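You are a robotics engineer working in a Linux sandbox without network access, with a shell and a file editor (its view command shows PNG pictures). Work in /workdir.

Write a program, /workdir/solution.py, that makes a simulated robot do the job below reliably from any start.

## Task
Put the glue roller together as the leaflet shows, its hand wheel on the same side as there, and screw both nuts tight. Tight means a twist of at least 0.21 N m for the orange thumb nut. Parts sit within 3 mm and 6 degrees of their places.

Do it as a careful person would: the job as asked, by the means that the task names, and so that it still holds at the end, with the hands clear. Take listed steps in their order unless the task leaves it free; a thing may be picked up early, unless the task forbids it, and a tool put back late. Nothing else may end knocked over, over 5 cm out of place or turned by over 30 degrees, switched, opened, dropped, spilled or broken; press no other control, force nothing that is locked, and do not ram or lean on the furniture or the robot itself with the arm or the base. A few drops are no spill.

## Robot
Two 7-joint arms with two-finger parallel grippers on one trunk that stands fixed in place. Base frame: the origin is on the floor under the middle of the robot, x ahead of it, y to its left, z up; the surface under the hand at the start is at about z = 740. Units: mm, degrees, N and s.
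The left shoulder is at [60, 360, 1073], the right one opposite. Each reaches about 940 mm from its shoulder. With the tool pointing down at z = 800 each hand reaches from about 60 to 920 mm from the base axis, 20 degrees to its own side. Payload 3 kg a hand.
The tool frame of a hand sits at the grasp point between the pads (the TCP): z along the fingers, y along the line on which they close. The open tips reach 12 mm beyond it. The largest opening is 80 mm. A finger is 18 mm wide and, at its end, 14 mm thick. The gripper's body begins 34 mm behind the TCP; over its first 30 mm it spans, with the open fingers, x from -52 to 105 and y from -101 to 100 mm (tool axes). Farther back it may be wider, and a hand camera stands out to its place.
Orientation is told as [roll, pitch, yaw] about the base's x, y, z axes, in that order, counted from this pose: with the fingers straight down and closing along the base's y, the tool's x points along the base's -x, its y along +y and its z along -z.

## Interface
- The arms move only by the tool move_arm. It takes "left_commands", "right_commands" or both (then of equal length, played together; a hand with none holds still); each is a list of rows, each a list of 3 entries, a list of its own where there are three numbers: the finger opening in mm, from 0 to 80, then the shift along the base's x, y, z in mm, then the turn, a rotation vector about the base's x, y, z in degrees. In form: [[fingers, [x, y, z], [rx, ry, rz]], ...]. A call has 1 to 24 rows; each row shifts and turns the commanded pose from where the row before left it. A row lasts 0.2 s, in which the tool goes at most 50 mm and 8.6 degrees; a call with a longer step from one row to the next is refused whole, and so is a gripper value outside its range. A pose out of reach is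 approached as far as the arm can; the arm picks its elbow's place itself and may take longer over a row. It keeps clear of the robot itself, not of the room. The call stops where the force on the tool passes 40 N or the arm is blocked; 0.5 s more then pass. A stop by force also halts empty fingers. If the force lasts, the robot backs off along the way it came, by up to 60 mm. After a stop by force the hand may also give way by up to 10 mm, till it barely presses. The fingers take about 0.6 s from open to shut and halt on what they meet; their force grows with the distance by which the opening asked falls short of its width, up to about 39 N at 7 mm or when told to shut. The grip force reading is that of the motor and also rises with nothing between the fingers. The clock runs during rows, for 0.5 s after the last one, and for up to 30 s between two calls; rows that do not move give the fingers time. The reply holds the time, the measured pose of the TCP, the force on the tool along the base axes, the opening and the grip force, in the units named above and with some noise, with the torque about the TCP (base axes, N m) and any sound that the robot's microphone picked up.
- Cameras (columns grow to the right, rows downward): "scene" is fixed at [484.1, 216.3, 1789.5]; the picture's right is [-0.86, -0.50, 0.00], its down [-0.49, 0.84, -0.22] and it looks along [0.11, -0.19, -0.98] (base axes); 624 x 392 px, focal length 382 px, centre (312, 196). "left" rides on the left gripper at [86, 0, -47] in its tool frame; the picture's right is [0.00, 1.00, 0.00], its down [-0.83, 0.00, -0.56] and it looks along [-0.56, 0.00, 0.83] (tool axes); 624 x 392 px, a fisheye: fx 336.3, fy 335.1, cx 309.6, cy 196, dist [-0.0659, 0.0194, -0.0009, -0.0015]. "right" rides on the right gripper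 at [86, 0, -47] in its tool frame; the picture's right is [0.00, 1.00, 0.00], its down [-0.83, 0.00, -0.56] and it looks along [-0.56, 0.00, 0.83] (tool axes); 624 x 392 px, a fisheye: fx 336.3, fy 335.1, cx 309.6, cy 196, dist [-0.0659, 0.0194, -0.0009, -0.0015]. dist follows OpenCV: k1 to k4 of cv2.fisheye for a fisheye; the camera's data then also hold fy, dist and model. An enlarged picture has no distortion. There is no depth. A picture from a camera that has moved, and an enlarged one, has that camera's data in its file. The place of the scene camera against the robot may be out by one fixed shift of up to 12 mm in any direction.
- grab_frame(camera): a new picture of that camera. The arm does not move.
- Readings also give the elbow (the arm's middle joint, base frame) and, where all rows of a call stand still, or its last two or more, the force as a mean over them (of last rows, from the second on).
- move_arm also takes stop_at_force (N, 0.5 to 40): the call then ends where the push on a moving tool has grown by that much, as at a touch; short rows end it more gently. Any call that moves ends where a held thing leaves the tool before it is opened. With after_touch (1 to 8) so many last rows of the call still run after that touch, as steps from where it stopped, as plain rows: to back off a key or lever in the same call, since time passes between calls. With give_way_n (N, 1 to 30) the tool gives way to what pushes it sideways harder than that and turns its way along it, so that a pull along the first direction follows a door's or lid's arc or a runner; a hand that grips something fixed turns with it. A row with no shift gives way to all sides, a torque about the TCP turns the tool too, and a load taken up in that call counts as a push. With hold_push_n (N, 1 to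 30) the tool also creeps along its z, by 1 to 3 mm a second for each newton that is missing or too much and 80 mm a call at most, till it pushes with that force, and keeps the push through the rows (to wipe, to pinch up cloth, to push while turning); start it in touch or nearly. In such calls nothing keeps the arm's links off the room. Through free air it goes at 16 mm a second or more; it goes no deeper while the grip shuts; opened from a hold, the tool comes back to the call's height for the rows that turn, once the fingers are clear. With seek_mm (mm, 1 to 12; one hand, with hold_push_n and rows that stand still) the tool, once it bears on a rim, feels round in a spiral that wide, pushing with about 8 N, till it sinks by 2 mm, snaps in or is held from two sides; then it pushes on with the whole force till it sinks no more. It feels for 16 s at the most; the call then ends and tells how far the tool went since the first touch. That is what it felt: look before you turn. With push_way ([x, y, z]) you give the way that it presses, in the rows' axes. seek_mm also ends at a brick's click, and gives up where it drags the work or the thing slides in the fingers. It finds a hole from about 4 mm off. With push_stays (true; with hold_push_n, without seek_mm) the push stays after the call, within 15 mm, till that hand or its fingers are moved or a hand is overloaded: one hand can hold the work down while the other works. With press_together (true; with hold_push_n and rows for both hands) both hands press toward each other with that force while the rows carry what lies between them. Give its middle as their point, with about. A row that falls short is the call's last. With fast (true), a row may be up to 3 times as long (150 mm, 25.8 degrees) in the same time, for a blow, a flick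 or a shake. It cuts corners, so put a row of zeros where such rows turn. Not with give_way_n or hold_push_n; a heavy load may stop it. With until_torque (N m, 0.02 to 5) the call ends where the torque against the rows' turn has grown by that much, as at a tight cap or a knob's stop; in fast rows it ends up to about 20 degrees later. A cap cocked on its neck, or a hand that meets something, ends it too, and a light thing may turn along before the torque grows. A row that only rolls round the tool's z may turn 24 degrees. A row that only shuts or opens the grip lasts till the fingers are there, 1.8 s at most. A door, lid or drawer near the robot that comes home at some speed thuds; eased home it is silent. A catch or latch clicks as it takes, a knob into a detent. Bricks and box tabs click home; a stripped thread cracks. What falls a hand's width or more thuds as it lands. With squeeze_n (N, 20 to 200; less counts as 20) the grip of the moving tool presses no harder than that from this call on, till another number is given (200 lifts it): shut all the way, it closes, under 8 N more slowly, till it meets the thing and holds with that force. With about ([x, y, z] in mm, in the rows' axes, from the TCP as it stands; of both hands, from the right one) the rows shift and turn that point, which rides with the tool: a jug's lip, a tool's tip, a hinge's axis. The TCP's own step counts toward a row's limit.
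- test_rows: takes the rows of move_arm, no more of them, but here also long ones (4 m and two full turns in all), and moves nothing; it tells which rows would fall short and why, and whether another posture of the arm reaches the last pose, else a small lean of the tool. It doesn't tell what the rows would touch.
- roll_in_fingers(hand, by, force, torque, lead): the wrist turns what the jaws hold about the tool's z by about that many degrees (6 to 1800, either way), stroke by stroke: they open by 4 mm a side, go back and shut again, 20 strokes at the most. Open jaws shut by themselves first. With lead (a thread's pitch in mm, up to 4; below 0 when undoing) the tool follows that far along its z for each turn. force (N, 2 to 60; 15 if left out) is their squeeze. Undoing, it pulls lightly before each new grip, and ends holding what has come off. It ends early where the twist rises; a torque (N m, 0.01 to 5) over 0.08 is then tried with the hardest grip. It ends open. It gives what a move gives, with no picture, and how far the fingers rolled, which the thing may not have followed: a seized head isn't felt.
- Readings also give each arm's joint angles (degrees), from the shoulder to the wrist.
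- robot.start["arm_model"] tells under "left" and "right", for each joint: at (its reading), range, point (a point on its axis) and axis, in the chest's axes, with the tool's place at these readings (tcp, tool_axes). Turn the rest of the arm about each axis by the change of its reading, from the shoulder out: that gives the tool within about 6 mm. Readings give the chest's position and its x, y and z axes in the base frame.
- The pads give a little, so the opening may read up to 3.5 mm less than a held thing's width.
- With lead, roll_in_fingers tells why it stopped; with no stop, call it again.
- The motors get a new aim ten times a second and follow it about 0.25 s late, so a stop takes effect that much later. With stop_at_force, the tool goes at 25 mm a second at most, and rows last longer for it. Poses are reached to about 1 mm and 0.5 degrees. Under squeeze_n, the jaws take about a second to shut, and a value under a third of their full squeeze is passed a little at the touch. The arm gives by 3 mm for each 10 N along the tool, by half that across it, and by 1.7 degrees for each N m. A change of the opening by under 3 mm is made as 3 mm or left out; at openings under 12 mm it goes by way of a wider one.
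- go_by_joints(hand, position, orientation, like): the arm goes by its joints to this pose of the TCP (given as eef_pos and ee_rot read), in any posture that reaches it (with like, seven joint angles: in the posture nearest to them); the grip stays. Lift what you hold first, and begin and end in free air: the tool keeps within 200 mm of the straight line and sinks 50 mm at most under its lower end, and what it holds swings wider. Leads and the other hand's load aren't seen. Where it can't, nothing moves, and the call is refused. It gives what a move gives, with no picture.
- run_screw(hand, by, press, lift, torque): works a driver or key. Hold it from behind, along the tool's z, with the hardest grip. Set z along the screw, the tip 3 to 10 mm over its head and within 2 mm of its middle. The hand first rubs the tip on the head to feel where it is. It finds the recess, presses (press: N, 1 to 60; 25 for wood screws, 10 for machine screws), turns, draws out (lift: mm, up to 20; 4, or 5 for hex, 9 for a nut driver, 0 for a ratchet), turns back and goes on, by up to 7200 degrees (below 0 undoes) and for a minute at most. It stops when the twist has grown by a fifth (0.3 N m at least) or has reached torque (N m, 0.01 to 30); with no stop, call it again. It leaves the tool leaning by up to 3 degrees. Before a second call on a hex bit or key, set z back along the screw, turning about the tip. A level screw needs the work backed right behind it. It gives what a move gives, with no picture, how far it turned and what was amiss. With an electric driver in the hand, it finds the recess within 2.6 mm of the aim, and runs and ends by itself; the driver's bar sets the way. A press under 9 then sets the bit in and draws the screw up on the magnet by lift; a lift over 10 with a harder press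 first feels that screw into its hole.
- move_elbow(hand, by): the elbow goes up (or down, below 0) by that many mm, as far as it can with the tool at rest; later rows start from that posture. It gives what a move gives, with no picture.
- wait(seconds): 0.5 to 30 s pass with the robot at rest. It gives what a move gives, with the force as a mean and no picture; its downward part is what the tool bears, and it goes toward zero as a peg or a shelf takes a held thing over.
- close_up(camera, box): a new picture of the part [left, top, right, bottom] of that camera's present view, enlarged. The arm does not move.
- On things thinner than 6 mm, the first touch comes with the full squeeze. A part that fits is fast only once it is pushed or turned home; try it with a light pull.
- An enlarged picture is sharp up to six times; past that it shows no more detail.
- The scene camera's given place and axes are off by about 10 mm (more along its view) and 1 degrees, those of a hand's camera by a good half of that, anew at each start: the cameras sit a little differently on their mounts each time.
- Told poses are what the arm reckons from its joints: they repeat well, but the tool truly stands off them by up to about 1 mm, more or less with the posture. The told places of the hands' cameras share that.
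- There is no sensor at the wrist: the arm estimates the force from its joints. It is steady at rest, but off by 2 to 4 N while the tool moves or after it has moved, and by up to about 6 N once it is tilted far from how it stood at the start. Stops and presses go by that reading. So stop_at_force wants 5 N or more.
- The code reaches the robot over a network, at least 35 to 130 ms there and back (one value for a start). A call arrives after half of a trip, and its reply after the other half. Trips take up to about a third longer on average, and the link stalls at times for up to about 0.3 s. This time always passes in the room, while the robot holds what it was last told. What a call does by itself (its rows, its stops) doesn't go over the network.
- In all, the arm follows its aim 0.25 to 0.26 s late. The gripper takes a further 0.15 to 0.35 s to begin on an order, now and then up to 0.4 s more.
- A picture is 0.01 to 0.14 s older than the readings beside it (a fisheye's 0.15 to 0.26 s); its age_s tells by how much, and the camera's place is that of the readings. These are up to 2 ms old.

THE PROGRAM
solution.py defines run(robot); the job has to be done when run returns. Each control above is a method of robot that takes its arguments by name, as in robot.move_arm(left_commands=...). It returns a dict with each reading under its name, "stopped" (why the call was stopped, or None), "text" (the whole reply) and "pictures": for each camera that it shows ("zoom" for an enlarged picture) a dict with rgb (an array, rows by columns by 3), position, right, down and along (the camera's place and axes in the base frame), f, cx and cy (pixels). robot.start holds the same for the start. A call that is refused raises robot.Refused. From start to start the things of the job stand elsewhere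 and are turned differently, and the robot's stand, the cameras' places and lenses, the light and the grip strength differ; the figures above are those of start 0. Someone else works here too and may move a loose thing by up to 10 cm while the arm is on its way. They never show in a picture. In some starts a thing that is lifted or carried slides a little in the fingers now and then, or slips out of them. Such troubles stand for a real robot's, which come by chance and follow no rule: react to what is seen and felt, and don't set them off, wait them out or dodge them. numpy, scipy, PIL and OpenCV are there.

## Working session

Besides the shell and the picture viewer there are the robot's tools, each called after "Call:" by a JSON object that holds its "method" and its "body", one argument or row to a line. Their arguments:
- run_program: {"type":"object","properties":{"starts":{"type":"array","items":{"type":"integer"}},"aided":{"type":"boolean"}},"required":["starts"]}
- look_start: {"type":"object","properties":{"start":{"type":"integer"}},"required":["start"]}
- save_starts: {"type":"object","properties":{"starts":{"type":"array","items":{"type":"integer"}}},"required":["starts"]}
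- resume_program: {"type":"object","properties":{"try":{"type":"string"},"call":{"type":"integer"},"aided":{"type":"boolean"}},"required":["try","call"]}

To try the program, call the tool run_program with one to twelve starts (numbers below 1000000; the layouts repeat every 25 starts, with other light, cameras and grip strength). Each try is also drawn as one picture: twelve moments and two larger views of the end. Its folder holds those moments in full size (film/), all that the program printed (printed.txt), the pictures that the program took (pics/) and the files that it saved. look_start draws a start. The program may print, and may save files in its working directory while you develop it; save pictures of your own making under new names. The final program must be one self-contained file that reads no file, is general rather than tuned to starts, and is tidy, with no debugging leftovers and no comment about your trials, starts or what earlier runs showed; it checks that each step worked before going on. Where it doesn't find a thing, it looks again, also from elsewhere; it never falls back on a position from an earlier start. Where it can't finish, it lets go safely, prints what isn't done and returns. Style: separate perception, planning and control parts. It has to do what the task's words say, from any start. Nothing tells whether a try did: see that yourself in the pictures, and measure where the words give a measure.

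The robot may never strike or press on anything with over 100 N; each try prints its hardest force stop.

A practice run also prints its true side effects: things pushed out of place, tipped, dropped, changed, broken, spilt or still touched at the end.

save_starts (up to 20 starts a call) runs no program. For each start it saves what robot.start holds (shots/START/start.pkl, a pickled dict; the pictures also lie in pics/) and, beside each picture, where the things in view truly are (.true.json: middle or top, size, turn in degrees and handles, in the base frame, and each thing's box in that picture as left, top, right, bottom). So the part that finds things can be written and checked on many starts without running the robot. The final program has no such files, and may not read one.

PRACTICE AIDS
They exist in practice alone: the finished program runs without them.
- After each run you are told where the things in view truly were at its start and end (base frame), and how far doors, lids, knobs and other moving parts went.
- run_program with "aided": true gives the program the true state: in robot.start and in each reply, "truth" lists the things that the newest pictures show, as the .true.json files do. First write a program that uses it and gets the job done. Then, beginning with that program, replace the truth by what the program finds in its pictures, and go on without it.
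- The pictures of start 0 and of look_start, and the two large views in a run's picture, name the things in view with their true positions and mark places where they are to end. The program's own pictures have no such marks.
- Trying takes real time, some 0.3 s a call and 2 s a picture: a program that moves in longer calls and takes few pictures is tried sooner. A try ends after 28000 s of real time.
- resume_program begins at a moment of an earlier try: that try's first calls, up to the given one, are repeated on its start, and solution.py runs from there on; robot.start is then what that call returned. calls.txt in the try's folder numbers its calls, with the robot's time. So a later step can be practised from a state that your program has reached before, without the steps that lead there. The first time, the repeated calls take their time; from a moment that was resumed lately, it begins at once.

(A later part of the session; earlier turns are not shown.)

View /workdir/tmp/a.png

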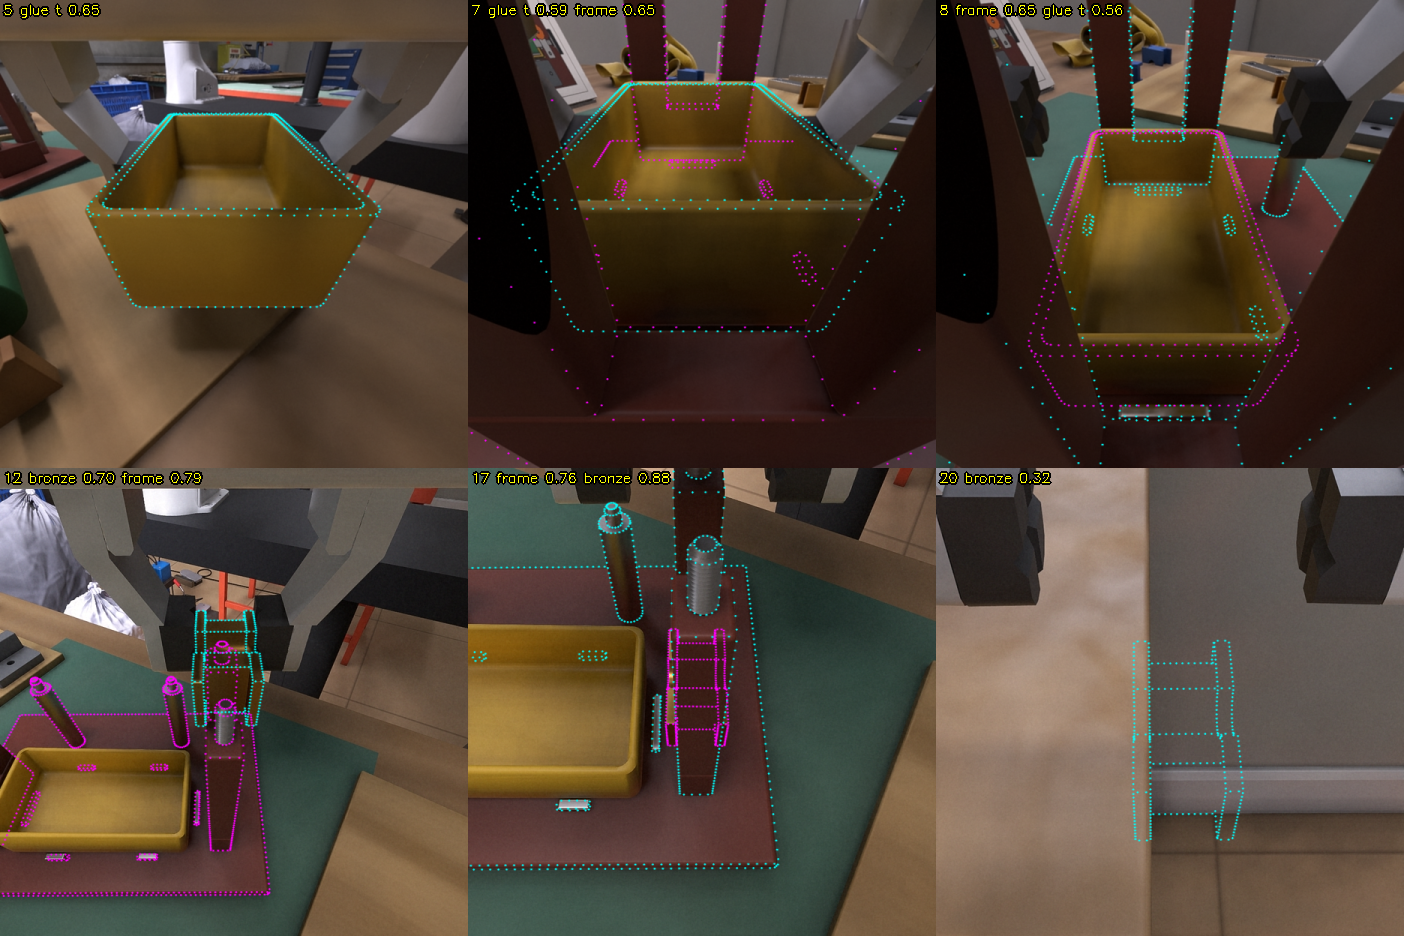

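```bash
cd /workdir && ls && wc -l src/*.py && cat build.py && cat hooks.py && cat ex_job.py
```

```text
base.py
build.py
cmp.py
dev.py
dims.py
ed.py
ex1.py
ex2.py
ex3.py
ex4.py
ex5.py
ex_job.py
ex_survey.py
hooks.py
lib.py
meas.py
offline.py
pics
pr.sh
py
res.py
runs
sh.py
sheet.py
shots
solution.py
src
start0
tab.py
tmp
why.py
  282 src/00_geometry.py
  251 src/10_parts.py
  446 src/20_perception.py
  208 src/30_planning.py
  199 src/32_grasps.py
  117 src/34_drag.py
   93 src/40_control.py
  231 src/50_survey.py
  129 src/60_handling.py
   44 src/70_job.py
 2000 total
"""build.py [dev files...]: join src/*.py (and the dev files) into solution.py"""
import glob,sys
text=''.join(open(f).read() for f in sorted(glob.glob('/workdir/src/*.py')))
open('/workdir/lib.py','w').write(text)
if sys.argv[1:]!=['lib']:
    for f in sys.argv[1:]: text+='\n\n'+open(f).read()
    open('/workdir/solution.py','w').write(text)
# ---- development hooks (never in the final file)
import pickle as _pickle, time as _time, sys as _sys, traceback as _tb
np.set_printoptions(precision=2, suppress=True, linewidth=200)
_LOG = dict(pictures=[], events=[], truth={})
_T0 = _time.time()
_STATE = dict(calls=0, time=0.0)
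def _show(T): return f'{T[:3,3]} {Rotation.from_matrix(T[:3,:3]).as_euler("xyz",degrees=True)}'
def _say(*a): print(f'[{_STATE["calls"]} {_STATE["time"]:.0f}s r{_time.time()-_T0:.0f}]', *a, flush=True)
class _Spy:
    def __init__(s, robot):
        s._r = robot; s.start = robot.start; s.Refused = robot.Refused; s._note(robot.start)
        s.start = dict(s.start); s.start['pictures'] = dict(s.start.get('pictures') or {})
        for side in ('left', 'right'): s.start['pictures'].setdefault(side, dict(f=1, cx=0, cy=0, position=[0, 0, 0], right=[1, 0, 0], down=[0, 1, 0], along=[0, 0, 1]))
    def _note(s, r):
        for t in r.get('truth', []) or []:
            _LOG['truth'][(t['name'], tuple(t['centre']))] = (_STATE['calls'], t)
    def __getattr__(s, n):
        f = getattr(s._r, n)
        def g(**k):
            r = f(**k); _STATE['calls'] += 1; _STATE['time'] = r.get('time', _STATE['time']); s._note(r)
            if r.get('stopped'): _say('STOPPED', r['stopped'])
            for l in r['text'].split('\n'):
                if 'joints allow' in l or not l.strip(): continue
                if ': ' not in l[:26] and n != 'close_up' or 'sound' in l or 'reach' in l: _say('   TEXT', l[:400])
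            return r
        return g
_photograph = Arm.photograph
def _photo(self, point, radius):
    p = _photograph(self, point, radius); p.number = len(_LOG['pictures'])
    _LOG['pictures'].append(dict(call=_STATE['calls'], side=self.side, told=p.told, tool=p.tool, gap=self.gap, focal=p.focal, middle=p.middle,
        point=np.array(point), radius=radius, correction=self.camera.correction.copy(), certainty=self.camera.certainty.copy(), aim=self.aim, read=self.tool, mount=self.camera.mount))
    return p
Arm.photograph = _photo
_fit, _search, _calibrate = fit, search, calibrate
_DEPTH = [0]
def _record(what, kind, m, pictures, **k):
    _LOG['events'].append(dict(what=what, kind=kind.name, pose=m.pose.copy(), score=m.score, seen=m.seen, tint=m.tint, pictures=[p.number for p in pictures], **k))
    _say(f'  {what} {kind.name} p{[p.number for p in pictures]} {m.score:.2f} seen {m.seen:.2f} tint {m.tint:.2f} {_show(m.pose)}', k.get('note', ''))
def fit(kind, start, pictures, *a, **k):
    m = _fit(kind, start, pictures, *a, **k)
    if not _DEPTH[0]:
        d = inverse(start) @ m.pose
        _record('fit', kind, m, pictures, start=start.copy(), note=f'moved {d[:3,3]} {rotation_vector(d)}')
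    return m
def search(kind, seeds, pictures, *a, **k):
    _DEPTH[0] += 1
    try: m = _search(kind, seeds, pictures, *a, **k)
    finally: _DEPTH[0] -= 1
    _record('search', kind, m, pictures, seeds=np.array(seeds))
    return m
def calibrate(pictures, *a):
    m = _calibrate(pictures, *a); c = pictures[0].camera; sd = np.sqrt(np.diag(np.linalg.inv(c.certainty)))
    _say('calibrated', c.correction[:3, 3], rotation_vector(c.correction), 'sd', sd[:3], np.degrees(sd[3:]))
    return m
_patches_in = Bench.patches_in
def _pi(self, tiles):
    r = _patches_in(self, tiles); pictures = [t.pictures[0] for t in tiles]
    _LOG['events'].append(dict(what='patches', pictures=[p.number for p in pictures], things=[(t.kind.name, t.pose.copy()) for t in self.others()]))
    _say('patches', ' | '.join(f'{p.colour} {p.centre[0]:.0f},{p.centre[1]:.0f} a{p.area:.0f}' for p in r))
    return r
Bench.patches_in = _pi
def _dump(bench):
    _LOG['things'] = [(t.kind.name, t.pose, STEPS.index(t.step) if t.step else None) for t in bench.things]
    _LOG['cameras'] = {a.side: (a.camera.correction, a.camera.certainty, a.camera.mount) for a in bench.arms}
    _pickle.dump(_LOG, open('log.pkl', 'wb'))
_STATES = {}
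def _state(bench, name):
    _STATES[name] = dict(call=_STATE['calls'], things=[(t.kind.name, t.pose.copy(), STEPS.index(t.step) if t.step else None) for t in bench.things],
        arms={a.side: dict(camera=dict(a.camera.__dict__), aim=a.aim, opening=a.opening, load=bench.things.index(a.load) if a.load else None,
              grasp=a.grasp and (a.grasp.tool, a.grasp.width)) for a in bench.arms})
    _LOG['states'] = _STATES; _LOG.setdefault('first', _STATES[name]['things']); _say('STATE', name); _dump(bench)
def _restore(bench, blob):
    import base64
    s = _pickle.loads(base64.b64decode(blob)); kinds = {k.name: k for k in (FRAME, LEAFLET, *BOARDS, *PARTS)}
    bench.things = [Thing(kinds[n], T, STEPS[k] if k is not None else None) for n, T, k in s['things']]; _STATE['calls'] = s['call']
    for a in bench.arms:
        d = s['arms'][a.side]; a.camera.__dict__.update(d['camera']); a.aim, a.opening = d['aim'], d['opening']
        a.load = bench.things[d['load']] if d['load'] is not None else None; a.grasp = d['grasp'] and Grasp(*d['grasp'])
def _wrap(cls, name, before=None, after=None):
    f = getattr(cls, name)
    def g(*a, **k):
        if before: _say(name, before(*a, **k))
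        r = f(*a, **k)
        if after: _say(name, '->', after(r, *a, **k))
        return r
    setattr(cls, name, g)
def _lean(T): return f'{angle_between(T[:3,2],-EZ):.0f}'
_wrap(Handler, 'take', lambda s, t, arm, g, st: f'{t.kind.name} {t.centre} {arm.side} w{g.width:.0f} tcp{g.tool[:3,3]} lean {_lean(st.tool)} open {st.opening:.0f} cost {g.cost:.1f}+{st.cost:.1f}',
      lambda r, s, t, arm, g, st: f'gap {arm.gap} F{arm.force} M{arm.moment} tcp{arm.grasp.tool[:3,3]}')
_wrap(Handler, 'lift', None, lambda r, s, arm: f'gap {arm.gap} F{arm.force} M{arm.moment} tcp{arm.grasp.tool[:3,3]} {rotation_vector(arm.grasp.tool @ DOWN)} x{arm.load.pose[:3,0]}')
_wrap(Handler, 'put_in', lambda s, arm, step, st: f'{step.kind.name} lean {_lean(st.tool)} fall {st.fall:.1f} open {st.opening:.0f} cost {st.cost:.1f}' if st else 'NONE')
_wrap(Handler, 'put_down', lambda s, arm, st: f'{_show(st.rest)} lean {_lean(st.tool)}' if st else 'NONE')
_wrap(Handler, 'misfit', None, lambda m, s, arm, *a: f'{apply(m, arm.load.centre) - arm.load.centre} {rotation_vector(m)}')
_wrap(Handler, 'lower', None, lambda r, s, arm, d: f'{d:.1f} left {r:.1f} F{arm.force}')
_wrap(Handler, 'drag', lambda s, arm, g, st, poses: f'{flat(poses[0])} to {flat(poses[-1])}', lambda r, s, *a: f'{flat(s.bench.frame.pose)}')
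_send = Arm._send
def _snd(self, rows, **o):
    r = _send(self, rows, **o)
    with open('moves.txt', 'a') as f:
        print(_STATE['calls'], self.side[0], len(rows), np.sum([x[1] for x in rows], 0).round(1), np.sum([x[2] for x in rows], 0).round(1), 'open', round(rows[-1][0]), o, '| at', self.tool[:3, 3], 'lag', (self.tool[:3, 3] - self.aim[:3, 3]).round(1),
              rotation_vector(self.tool @ inverse(self.aim)).round(1), 'F', self.force, 'M', self.moment, 'gap', self.gap, self.stopped or '', file=f)
    return r
Arm._send = _snd
def run(robot):
    job = Job(_Spy(robot)); bench = job.bench
    try:
        if '_BLOB' in globals(): _restore(bench, _BLOB)
        else: bench.survey()
        _state(bench, 'surveyed')
        if not any(t.step for t in bench.things): job.bring_frame_near()
        _state(bench, 'dragged')
        for k, step in enumerate(STEPS[:11]):
            if any(t.step is step for t in bench.things): continue
            for _ in range(4):
                if job.advance(step): break
            _state(bench, f'step{k}')
    except Exception:
        _tb.print_exc(file=_sys.stdout, limit=-3)
    _dump(bench)
    print(' ' * 2000)
    _say('done', sum(bool(t.step) for t in bench.things))
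```

```bash
cd /workdir && cat src/00_geometry.py src/10_parts.py
```

```text
"""Assemble the glue roller: find each part by fitting its shape to the hand cameras' pictures,
plan a grasp that suits both the pick and the fit, put the part in, and check it."""
import itertools
from dataclasses import dataclass, field
from functools import cached_property, lru_cache, partial

import cv2
import numpy as np
from numpy.lib.stride_tricks import sliding_window_view
from scipy.linalg import block_diag
from scipy.optimize import least_squares
from scipy.spatial import ConvexHull
from scipy.spatial.transform import Rotation

# ======================================================================================
# Geometry: poses are 4 x 4 matrices, lengths are in mm and angles in degrees
# ======================================================================================
EX, EY, EZ = np.eye(3)


def pose(position=(0, 0, 0), rotation=None):
    result = np.eye(4)
    result[:3, 3] = position
    if rotation is not None:
        result[:3, :3] = rotation
    return result


def shift(x=0.0, y=0.0, z=0.0):
    return pose((x, y, z))


def turn(axis, angle=1.0):
    return pose(rotation=Rotation.from_rotvec(np.asarray(axis, float) * angle, degrees=True).as_matrix())


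def turn_about(point, axis, angle=1.0):
    return pose(point) @ turn(axis, angle) @ pose(-np.asarray(point, float))


def inverse(transform):
    back = transform[:3, :3].T
    return pose(-back @ transform[:3, 3], back)


def apply(transform, points):
    return np.asarray(points, float) @ transform[:3, :3].T + transform[:3, 3]


def unit(vectors):
    vectors = np.asarray(vectors, float)
    return vectors / np.maximum(np.linalg.norm(vectors, axis=-1, keepdims=True), 1e-12)


def rotation_vector(transform):
    return Rotation.from_matrix(transform[:3, :3]).as_rotvec(degrees=True)


def angle_between(a, b):
    return float(np.degrees(np.arccos(np.clip(unit(a) @ unit(b), -1, 1))))


def difference(a, b):
    """Distance and angle between two poses."""
    return (float(np.linalg.norm(a[:3, 3] - b[:3, 3])),
            float(np.linalg.norm(rotation_vector(inverse(a) @ b))))


def heading(transform):
    return float(np.degrees(np.arctan2(transform[1, 0], transform[0, 0])))


def wrap(angle, period=360.0):
    return (angle + period / 2) % period - period / 2


def nudge(steps):
    """Poses for shifts (mm) and turns (radians), six numbers each."""
    steps = np.asarray(steps, float)
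    result = np.tile(np.eye(4), steps.shape[:-1] + (1, 1))
    result[..., :3, 3] = steps[..., :3]
    result[..., :3, :3] = Rotation.from_rotvec(steps[..., 3:]).as_matrix()
    return result


def align(a, b):
    """Smallest turn that takes direction a to direction b."""
    axis = np.cross(a, b)
    if np.linalg.norm(axis) < 1e-9:
        axis = np.cross(a, EX if abs(unit(a)[0]) < 0.9 else EY)
    return turn(unit(axis), angle_between(a, b))


def blend(a, b, share):
    """Pose on the straight way from a to b."""
    result = turn(rotation_vector(b @ inverse(a)), share) @ a
    result[:3, 3] = a[:3, 3] + share * (b[:3, 3] - a[:3, 3])
    return result


def sphere_points(count):
    heights = 1 - (2 * np.arange(count) + 1) / count
    angles = np.arange(count) * np.pi * (3 - np.sqrt(5))
    return np.c_[np.sqrt(1 - heights ** 2)[:, None] * np.c_[np.cos(angles), np.sin(angles)], heights]


def arc(centre, radius, start, end, count):
    angles = np.radians(np.linspace(start, end, count))
    return [(centre[0] + radius * np.cos(a), centre[1] + radius * np.sin(a)) for a in angles]


def circle(centre, radius, count=32):
    return arc(centre, radius, 0, 360, count + 1)[:-1]


def rectangle(x0, x1, y0, y1, radius=0.0):
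    if not radius:
        return [(x0, y0), (x1, y0), (x1, y1), (x0, y1)]
    corners = [(x0 + radius, y0 + radius), (x1 - radius, y0 + radius),
               (x1 - radius, y1 - radius), (x0 + radius, y1 - radius)]
    return [p for k, c in enumerate(corners) for p in arc(c, radius, 180 + 90 * k, 270 + 90 * k, 6)]


def grid(low, high, spacing):
    """Middles of cells of about that size that fill a rectangle."""
    size = np.asarray(high) - low
    counts = np.maximum(np.round(size / spacing), 1).astype(int)
    return [low + (np.array(cell) + 0.5) * size / counts for cell in np.ndindex(*counts)]


ALONG_X = pose(rotation=np.array([EY, EZ, EX]).T)
DIRECTIONS = sphere_points(400)


class Solids:
    """A union of convex bodies, each given by the points that span it."""

    def __init__(self, bodies):
        self.bodies = [np.asarray(body, float) for body in bodies]
        planes = [np.unique(ConvexHull(body).equations.round(5), axis=0) for body in self.bodies]
        self.starts = np.cumsum([0] + [len(p) for p in planes[:-1]])
        self.planes = np.vstack(planes).astype(np.float32)
        self.corners = np.vstack(self.bodies)
        self.low, self.high = self.corners.min(0), self.corners.max(0)

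    @cached_property
    def cloud(self):
        """Points along the bodies' edges."""
        lines = []
        for body in self.bodies:
            pairs = {tuple(sorted(pair)) for face in ConvexHull(body).simplices
                     for pair in itertools.combinations(face, 2)}
            lines += [np.linspace(body[a], body[b], int(np.linalg.norm(body[a] - body[b]) / 4) + 2)
                      for a, b in pairs]
        points = np.vstack([self.corners] + lines)
        return points[np.unique(np.floor(points / 2.5), axis=0, return_index=True)[1]]

    def heights(self, points):
        return self.planes[:, :3] @ np.asarray(points, np.float32).T + self.planes[:, 3:]

    def distance(self, points):
        """Lower bound of each point's distance, negative inside."""
        return np.maximum.reduceat(self.heights(points), self.starts).min(0)

    def clearance(self, points, enough):
        """Least distance of the points, or `enough` if all are farther."""
        near = points[((points > self.low - enough) & (points < self.high + enough)).all(1)]
        return min(enough, float(self.distance(near).min())) if len(near) else enough

    def hides(self, points, eye, skin=0.25):
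        """Whether the line from each point to the eye runs through a body."""
        near = self.heights(points) + skin
        rate = self.heights(eye[None]) + skin - near
        rate[np.abs(rate) < 1e-6] = 1e-6
        meet = -near / rate
        enter = np.maximum.reduceat(np.where(rate < 0, meet, 0), self.starts)
        leave = np.minimum.reduceat(np.where(rate > 0, meet, 1), self.starts)
        return (np.maximum(enter, 0) < np.minimum(leave, 1)).any(0)


class Shape:
    """A rigid thing: points on its edges for fitting it to pictures, and solids for what it fills."""

    def __init__(self, spacing, bevel=0.0):
        self.spacing, self.bevel = spacing, bevel
        self._edges, self._bodies, self._outlines = [], [], {}

    def edge(self, a, b, face_a, face_b, place=np.eye(4), drawn=False):
        a, b = apply(place, a), apply(place, b)
        faces = unit([face_a, face_b]) @ place[:3, :3].T
        length = np.linalg.norm(b - a)
        count = max(1, round(round(length + 0.137) / self.spacing))
        creased = faces[0] @ faces[1] < np.cos(np.radians(28))
        traits = [creased or drawn, min(length / count / self.spacing, 1.0), self.bevel * creased]
        for share in (np.arange(count) + 0.5) / count:
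            self._edges.append(np.r_[a + share * (b - a), (b - a) / length, faces.ravel(), traits])

    def body(self, points, place=np.eye(4)):
        self._bodies.append(apply(place, points))

    def block(self, outline, low, high, place=np.eye(4)):
        self.body([(x, y, z) for x, y in outline for z in (low, high)], place)

    def walls(self, outline, low, high, place=np.eye(4), rims=(True, True)):
        """Edges of a counter-clockwise outline that is drawn out from low to high."""
        outline = np.asarray(outline, float)
        sides = np.roll(outline, -1, 0) - outline
        faces = np.c_[sides[:, 1], -sides[:, 0], np.zeros(len(sides))]
        for k, (corner, side) in enumerate(zip(outline, sides)):
            self.edge((*corner, low), (*corner, high), faces[k - 1], faces[k], place)
            for z, cap, wanted in zip((low, high), (-EZ, EZ), rims):
                if wanted:
                    self.edge((*corner, z), (*(corner + side), z), faces[k], cap, place)

    def rim(self, outline, z, face, place=np.eye(4)):
        """An outline that shows whenever the face that it lies in does."""
        for a, b in zip(outline, np.roll(outline, -1, 0)):
            self.edge((*a, z), (*b, z), face, face, place, drawn=True)

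    def prism(self, outline, low, high, place=np.eye(4), rims=(True, True)):
        self.walls(outline, low, high, place, rims)
        self.block(outline, low, high, place)

    def lathe(self, profile, place=np.eye(4), count=32, rims=(True, True)):
        """A convex turned body from (radius, z) pairs with rising z."""
        profile = np.asarray(profile, float)
        slopes = [(0, -1)] + [(dz, -dr) for dr, dz in np.diff(profile, axis=0)] + [(0, 1)]
        wanted = [rims[0]] + [True] * (len(profile) - 2) + [rims[1]]

        def at(pair, k):
            angle = 2 * np.pi * k / count
            return pair[0] * np.cos(angle), pair[0] * np.sin(angle), pair[1]

        for k in range(count):
            for i, ring in enumerate(profile):
                if wanted[i]:
                    self.edge(at(ring, k), at(ring, k + 1), at(slopes[i], k + 0.5),
                              at(slopes[i + 1], k + 0.5), place)
                if i:
                    self.edge(at(profile[i - 1], k), at(ring, k), at(slopes[i], k - 0.5),
                              at(slopes[i], k + 0.5), place)
        self.body([at(ring, k * count / 16) for ring in profile for k in range(16)], place)

    def finish(self):
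        table = np.array(self._edges)
        self.points, self.tangents, self.face_a, self.face_b = np.split(table[:, :12], 4, axis=1)
        self.sharp, self.weights, self.bevels = table[:, 12] > 0, table[:, 13], table[:, 14:]
        self.solids = Solids(self._bodies)
        self.centre = (self.solids.low + self.solids.high) / 2
        self.radius = float(np.linalg.norm(self.solids.corners - self.centre, axis=1).max())
        spread = self.solids.low + (self.solids.high - self.solids.low) * (
            np.arange(2000)[:, None] * np.sqrt([2, 3, 5]) % 1)
        self.inner = spread[self.solids.distance(spread) < -0.5][:30]
        return self

    def facing(self, eye):
        """Indices of the edge points that an eye at this place can see."""
        sight = eye - self.points
        front_a, front_b = (self.face_a * sight).sum(1) > 0, (self.face_b * sight).sum(1) > 0
        index = np.flatnonzero((front_a != front_b) | (self.sharp & front_a))
        return index[~self.solids.hides(self.points[index], eye)]

    def outline(self, direction, count=80):
        """Indices of evenly spread edge points that show from about this direction."""
        key = int(np.argmax(DIRECTIONS @ direction))
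        if key not in self._outlines:
            index = self.facing(self.centre + 350 * DIRECTIONS[key])
            total = np.cumsum(self.weights[index])
            self._outlines[key] = index[np.searchsorted(total, (np.arange(count) + 0.5) * total[-1] / count)]
        return self._outlines[key]

    def seen_at(self, index, eye):
        """Where these edge points show, their rounding allowed for, and how exactly (0 to 1)."""
        points, bevels = self.points[index], self.bevels[index]
        face_a, face_b, sight = self.face_a[index], self.face_b[index], eye - self.points[index]
        outline = ((face_a * sight).sum(1) * (face_b * sight).sum(1) < 0)[:, None]
        middle = unit(face_a + face_b)
        grazing = unit(np.cross(self.tangents[index], sight))
        grazing *= np.sign((grazing * middle).sum(1, keepdims=True))
        core = points - bevels * middle / np.maximum((middle * face_a).sum(1, keepdims=True), 0.5)
        return (core + bevels * np.where(outline, grazing, middle),
                np.where(outline, 1.0, 1 / (1 + 3 * bevels))[:, 0])


# ======================================================================================
# The kit: shapes, where they may be gripped, and the leaflet's steps
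# ======================================================================================
TABLE_TOP = 740.0
BOARD_THICKNESS = 8.0
UPRIGHT_X, POST_Y, POST_TOP, STUD_TOP = 72.0, 20.5, 112.8, 128.0
FINGER_TIP = 12.3
FULL_OPENING = 80.0


def frame_shape():
    """Origin on the table under the rollers' middle; x points to the hand wheel, y away from the feed."""
    shape = Shape(3, 1.2)
    shape.prism(rectangle(-100, 100, -88, 52), 0, 10)
    for side in (-1, 1):
        low, high = side * UPRIGHT_X - 6, side * UPRIGHT_X + 6
        shape.bevel = 1.2
        shape.walls([(-28.4, 10), (28.4, 10), (28.4, POST_TOP), (12.6, POST_TOP), (12.6, 34),
                     (-12.6, 34), (-12.6, POST_TOP), (-28.4, POST_TOP)], low, high, ALONG_X)
        for y0, y1, top in ((-28.4, 28.4, 34), (-28.4, -12.6, POST_TOP), (12.6, 28.4, POST_TOP)):
            shape.block(rectangle(y0, y1, 10, top), low, high, ALONG_X)
        shape.bevel = 0
        shape.lathe([(6, 10), (6, 65)], shift(side * 42, -58), 24)
        for x, y, foot, top in ((UPRIGHT_X, -POST_Y, POST_TOP, 120), (UPRIGHT_X, POST_Y, POST_TOP, STUD_TOP),
                                (42, -58, 65, 72.6)):
            shape.lathe([(3, foot), (3, top - 1.85), (1.87, top)], shift(side * x, y), 16)
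        shape.bevel = 0.7
        for x, y, dx, dy in ((27.1, -32.5, 5.8, 1.4), (27.1, 32.5, 5.8, 1.4), (56.5, 0, 1.4, 11.9)):
            shape.prism(rectangle(side * x - dx, side * x + dx, y - dy, y + dy), 10, 12.8)
    return shape.finish()


def board_shape(cradles):
    shape = Shape(4, 1.0)
    shape.prism(rectangle(-125, 125, -130, 130), 0, BOARD_THICKNESS)
    shape.spacing, shape.bevel = 3, 0.5
    for x, (y, top) in itertools.product((-82, 62), cradles):
        shape.walls([(y - 14, 8), (y + 14, 8), (y + 14, top), (y + 11, top), (y, top - 11),
                     (y - 11, top), (y - 14, top)], x - 5, x + 5, ALONG_X)
        for side in (-1, 1):
            shape.block([(y, 8), (y + 14 * side, 8), (y + 14 * side, top), (y + 11 * side, top),
                         (y, top - 11)], x - 5, x + 5, ALONG_X)
    return shape.finish()


def leaflet_shape():
    shape = Shape(6)
    panel = shift(z=5) @ turn(EX, 60)
    shape.prism(rectangle(-210, 210, 0, 300), -3, 0, panel)
    for y in (8.3, 95.9, 181, 269):
        shape.edge((-201.6, y, 0), (201.6, y, 0), EZ, EZ, panel, drawn=True)
    for x in np.arange(-2, 3) * 100.8:
        shape.edge((x, 8.3, 0), (x, 269, 0), EZ, EZ, panel, drawn=True)
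    shape.block([(3, 0), (170, 0), (150, 260)], -208, 208, ALONG_X)
    return shape.finish()


def bearing_shape(height, groove_above, groove_below):
    shape = Shape(1.2, 0.2)
    half, radius = height / 2, 5.43
    below = arc((0, -half), radius, 180, 0, 11) if groove_below else []
    above = arc((0, half), radius, 0, -180, 11) if groove_above else []
    for low, high, width in ((-9.6, -6.6, 18), (6.6, 9.6, 18), (-6.6, 6.6, 12)):
        shape.walls([(-width, -half), *below, (width, -half), (width, half), *above, (-width, half)],
                    low, high, ALONG_X, rims=(width > 12, width > 12))
        for outline in (rectangle(-width, -radius, -half, half), rectangle(radius, width, -half, half),
                        rectangle(-width, width, radius * groove_below - half, half - radius * groove_above)):
            shape.block(outline, low, high, ALONG_X)
    return shape.finish()


def bar_shape():
    shape = Shape(1.2, 0.2)
    shape.prism(rectangle(-9, 9, -30, 30, 2), -4, 4)
    for y, side in itertools.product((-POST_Y, POST_Y), (-1, 1)):
        shape.rim(circle((0, y), 3.65, 20), 4 * side, side * EZ)
    return shape.finish()


def nut_shape():
    shape = Shape(1.2)
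    radii = np.tile([13.87, 14.39, 15, 14.39], 12)
    shape.walls(radii[:, None] * circle((0, 0), 1, 48), 6, 17)
    shape.block(circle((0, 0), 14.3, 12), 6, 17)
    shape.lathe([(8, 0), (8, 6)], rims=(True, False))
    shape.rim(circle((0, 0), 3.4, 20), 17, EZ)
    shape.rim(circle((0, 0), 3.4, 20), 0, -EZ)
    return shape.finish()


def feed_table_shape():
    shape = Shape(2, 0.4)
    shape.prism(rectangle(-56, 56, -26, 26, 3), 0, 8)
    shape.prism(rectangle(-33, -21, -24, 24), 8, 24)
    for x in (-42, 42):
        shape.rim(circle((x, 0), 3.6, 20), 8, EZ)
        shape.rim(circle((x, 0), 3.6, 20), 0, -EZ)
    return shape.finish()


def trough_shape():
    shape = Shape(2.5, 1.0)
    shape.walls(rectangle(-53.8, 53.8, -28.75, 28.75, 4.2), 1, 29.7)
    shape.rim(rectangle(-51.3, 51.3, -26.3, 26.3, 3), 29.7, EZ)
    shape.block(rectangle(-52, 52, -27, 27, 3), 0, 2)
    for side in (-1, 1):
        shape.block([(-50, side * 28.75), (50, side * 28.75), (53, side * 26.3), (-53, side * 26.3)], 1, 29.7)
        shape.block([(side * 53.8, -25), (side * 53.8, 25), (side * 51.3, 28), (side * 51.3, -28)], 1, 29.7)
    return shape.finish()


def roller_shape(radius, hand_wheel):
    shape = Shape(2.5)
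    shape.lathe([(radius, -45), (radius, 45)], ALONG_X, 48)
    for place, end in ((ALONG_X, 92 if hand_wheel else 86), (turn(EZ, 180) @ ALONG_X, 86)):
        shape.lathe([(8, 45), (8, 61)], place, 24)
        shape.lathe([(5, 61), (5, end)], place, 24)
    if hand_wheel:
        shape.lathe([(9, 92), (9, 100)], ALONG_X, 24)
        shape.bevel = 2.0
        shape.lathe([(25, 100), (25, 112)], ALONG_X, 48)
    return shape.finish()


@lru_cache(maxsize=None)
def hand_solids(inner, outer):
    """The hand in the tool frame, with the room that its fingers sweep between two openings."""
    def layers(*sections):
        return [(x, y, z) for x0, x1, y0, y1, z in sections for x, y in rectangle(x0, x1, y0, y1)]

    inner, outer = inner / 2, outer / 2
    bodies = [layers((-18, 18, -98, 98, -34), (-20, 20, -103, 103, -44), (-28, 28, -100, 100, -105)),
              layers((-52, -28, -17, 17, -83), (-52, -28, -17, 17, -45)),
              [(x, y, z) for x, z in ((74, -62), (92, -47), (100, -47), (112, -68), (92, -84)) for y in (-17, 17)],
              [(x, y, z) for x, z in ((28, -88), (28, -100), (85, -78), (80, -67)) for y in (-6, 6)],
              [(x, y, z) for x, y in circle((0, 0), 50, 12) for z in (-105, -260)]]
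    for side in (-1, 1):
        bodies += [layers((-9, 9, side * inner, side * (outer + 14.5), FINGER_TIP),
                          (-9, 9, side * inner, side * (outer + 14.5), -5)),
                   layers((-9, 9, side * (inner + 2), side * (outer + 14.5), -5),
                          (-11, 11, side * (inner + 2), side * (outer + 26.5), -23),
                          (-11, 11, side * (inner + 2), side * (outer + 26.5), -34))]
    return Solids(bodies)


@dataclass(eq=False)
class Grip:
    """A pair of faces for the pads: boxes between them, in the part's frame, and the ways to take them."""
    axis: np.ndarray
    boxes: list
    bites: tuple
    offsets: tuple = (0,)
    angles: tuple = tuple(range(0, 360, 10))


@dataclass(eq=False)
class Kind:
    """A sort of thing. twins are the turns that leave it the same; its weight (N) acts at x = balance."""
    name: str
    shape: Shape
    colour: str = None
    twins: tuple = (np.eye(4),)
    grips: tuple = ()
    stands: bool = False
    rolls: bool = False
    berth: float = 0.0
    weight: float = 0.5
    balance: float = 0.0


@dataclass(eq=False)
class Step:
    """One part's seat in the frame, how far above it the part is lined up, and how far it may slide home."""
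    kind: Kind
    seat: np.ndarray
    entry: float
    fall: float = 0.0


HALF_TURN = (np.eye(4), turn(EZ, 180))
BOX_TURNS = HALF_TURN + (turn(EX, 180), turn(EY, 180))


def bearing_kind(name, colour, height, groove_above, groove_below):
    half = height / 2
    flanges = [((x - 1.5, -18, -half), (x + 1.5, 18, half)) for x in (-8.1, 8.1)]
    grips = (Grip(EX, [((-9.6, -18, -half), (9.6, 18, half))], (7.5, 10.3, 14, 19), (0, -6, 6)),
             Grip(EY, flanges, (7.5, 10, 12, 14, 19), (0, -5, 5, -9, 9)))
    twins = BOX_TURNS if groove_above == groove_below else HALF_TURN
    return Kind(name, bearing_shape(height, groove_above, groove_below), colour, twins, grips)


def roller_kind(name, colour, radius, hand_wheel, weight):
    grip = Grip(EY, [((-45, -radius, -5), (45, radius, 5))], (13.8,), (0, -10, 10, -16, 16, -24, 24),
                (0, -10, 10, -20, 20, -30, 30))
    twins = [turn(EX, angle) @ flip for angle in (0, -10, 10, -20, 20, -30, 30)
             for flip in HALF_TURN[:1 if hand_wheel else 2]]
    return Kind(name, roller_shape(radius, hand_wheel), colour, tuple(twins), (grip,), rolls=True,
                weight=weight, balance=8.0 * hand_wheel)


SIDES = (-UPRIGHT_X, UPRIGHT_X)
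FRAME = Kind("frame", frame_shape(), "red", stands=True, grips=(
    *[Grip(EY, [((x - 6, -28.4, 88), (x + 6, 28.4, POST_TOP))], (22,), angles=(0, -10, 10, -20, 20)) for x in SIDES],
    *[Grip(EX, [((x - 6, y - 7.9, 88), (x + 6, y + 7.9, POST_TOP))], (17,), angles=(0, -15, 15, -30, 30))
      for x in SIDES for y in (-POST_Y, POST_Y)]))
LEAFLET = Kind("leaflet", leaflet_shape(), "grey", stands=True, berth=4.0)
BEARING_BOARD = Kind("bearing board", board_shape(()), twins=HALF_TURN, stands=True)
ROLLER_BOARD = Kind("roller board", board_shape(((2, 36), (90, 42))), stands=True)
TROUGH = Kind("glue trough", trough_shape(), "gold", HALF_TURN, (
    Grip(EY, [((-50, -28.75, 1), (50, 28.75, 29.7))], (12, 16, 22), (0, -10, 10, -18, 18, -30, 30)),))
BRONZE = bearing_kind("bronze bearing", "gold", 18, True, False)
NYLON = bearing_kind("nylon bearing", "grey", 43, True, True)
CAP = bearing_kind("blue cap", "blue", 17.25, False, True)
STEEL = roller_kind("steel roller", "grey", 22, True, 12.0)
RUBBER = roller_kind("rubber roller", "green", 18, False, 3.0)
BAR = Kind("bridge bar", bar_shape(), "grey", BOX_TURNS, (
    Grip(EX, [((-9, -28, -4), (9, 28, 4))], (2.5, 3.8, 5.3, 6.3, 8, 11), (0, -8, 8, -16, 16)),
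    Grip(EY, [((-7, -30, -4), (7, 30, 4))], (2.5, 3.8, 5.3, 6.3, 8, 11))))
NUT = Kind("thumb nut", nut_shape(), "orange", tuple(turn(EZ, angle) for angle in range(0, 360, 30)), (
    Grip(EY, [((-5, -14.5, 6), (5, 14.5, 17))], (11, 14)),))
FEED_TABLE = Kind("feed table", feed_table_shape(), "grey", grips=(
    Grip(EX, [((-33, -24, 8), (-21, 24, 24))], (12.5, 9), (0, -8, 8, -14, 14)),
    Grip(EY, [((-53, -26, 0), (53, 26, 8))], (6.3, 8, 12), (0, -12, 12, 24, -40))))

STEPS = [Step(TROUGH, shift(z=10), 7),
         *[Step(BRONZE, shift(x, 0, 43), 82, fall=46) for x in SIDES],
         Step(STEEL, shift(z=52), 13),
         *[Step(NYLON, shift(x, 0, 73.5), 64, fall=5) for x in SIDES],
         Step(RUBBER, shift(z=95), 13),
         *[Step(CAP, shift(x, 0, 103.6), 21, fall=10) for x in SIDES],
         *[Step(BAR, shift(x, 0, POST_TOP + 4), 18, fall=2) for x in SIDES],
         *[Step(NUT, shift(x, POST_Y, POST_TOP + 8), 10) for x in SIDES],
         Step(FEED_TABLE, shift(0, -58, 65), 10.5, fall=2)]


@dataclass(eq=False)
class Thing:
    kind: Kind
    pose: np.ndarray
    step: Step = None

    @property
    def centre(self):
        return apply(self.pose, self.kind.shape.centre)

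    @property
    def solids(self):
        return self.kind.shape.solids
```

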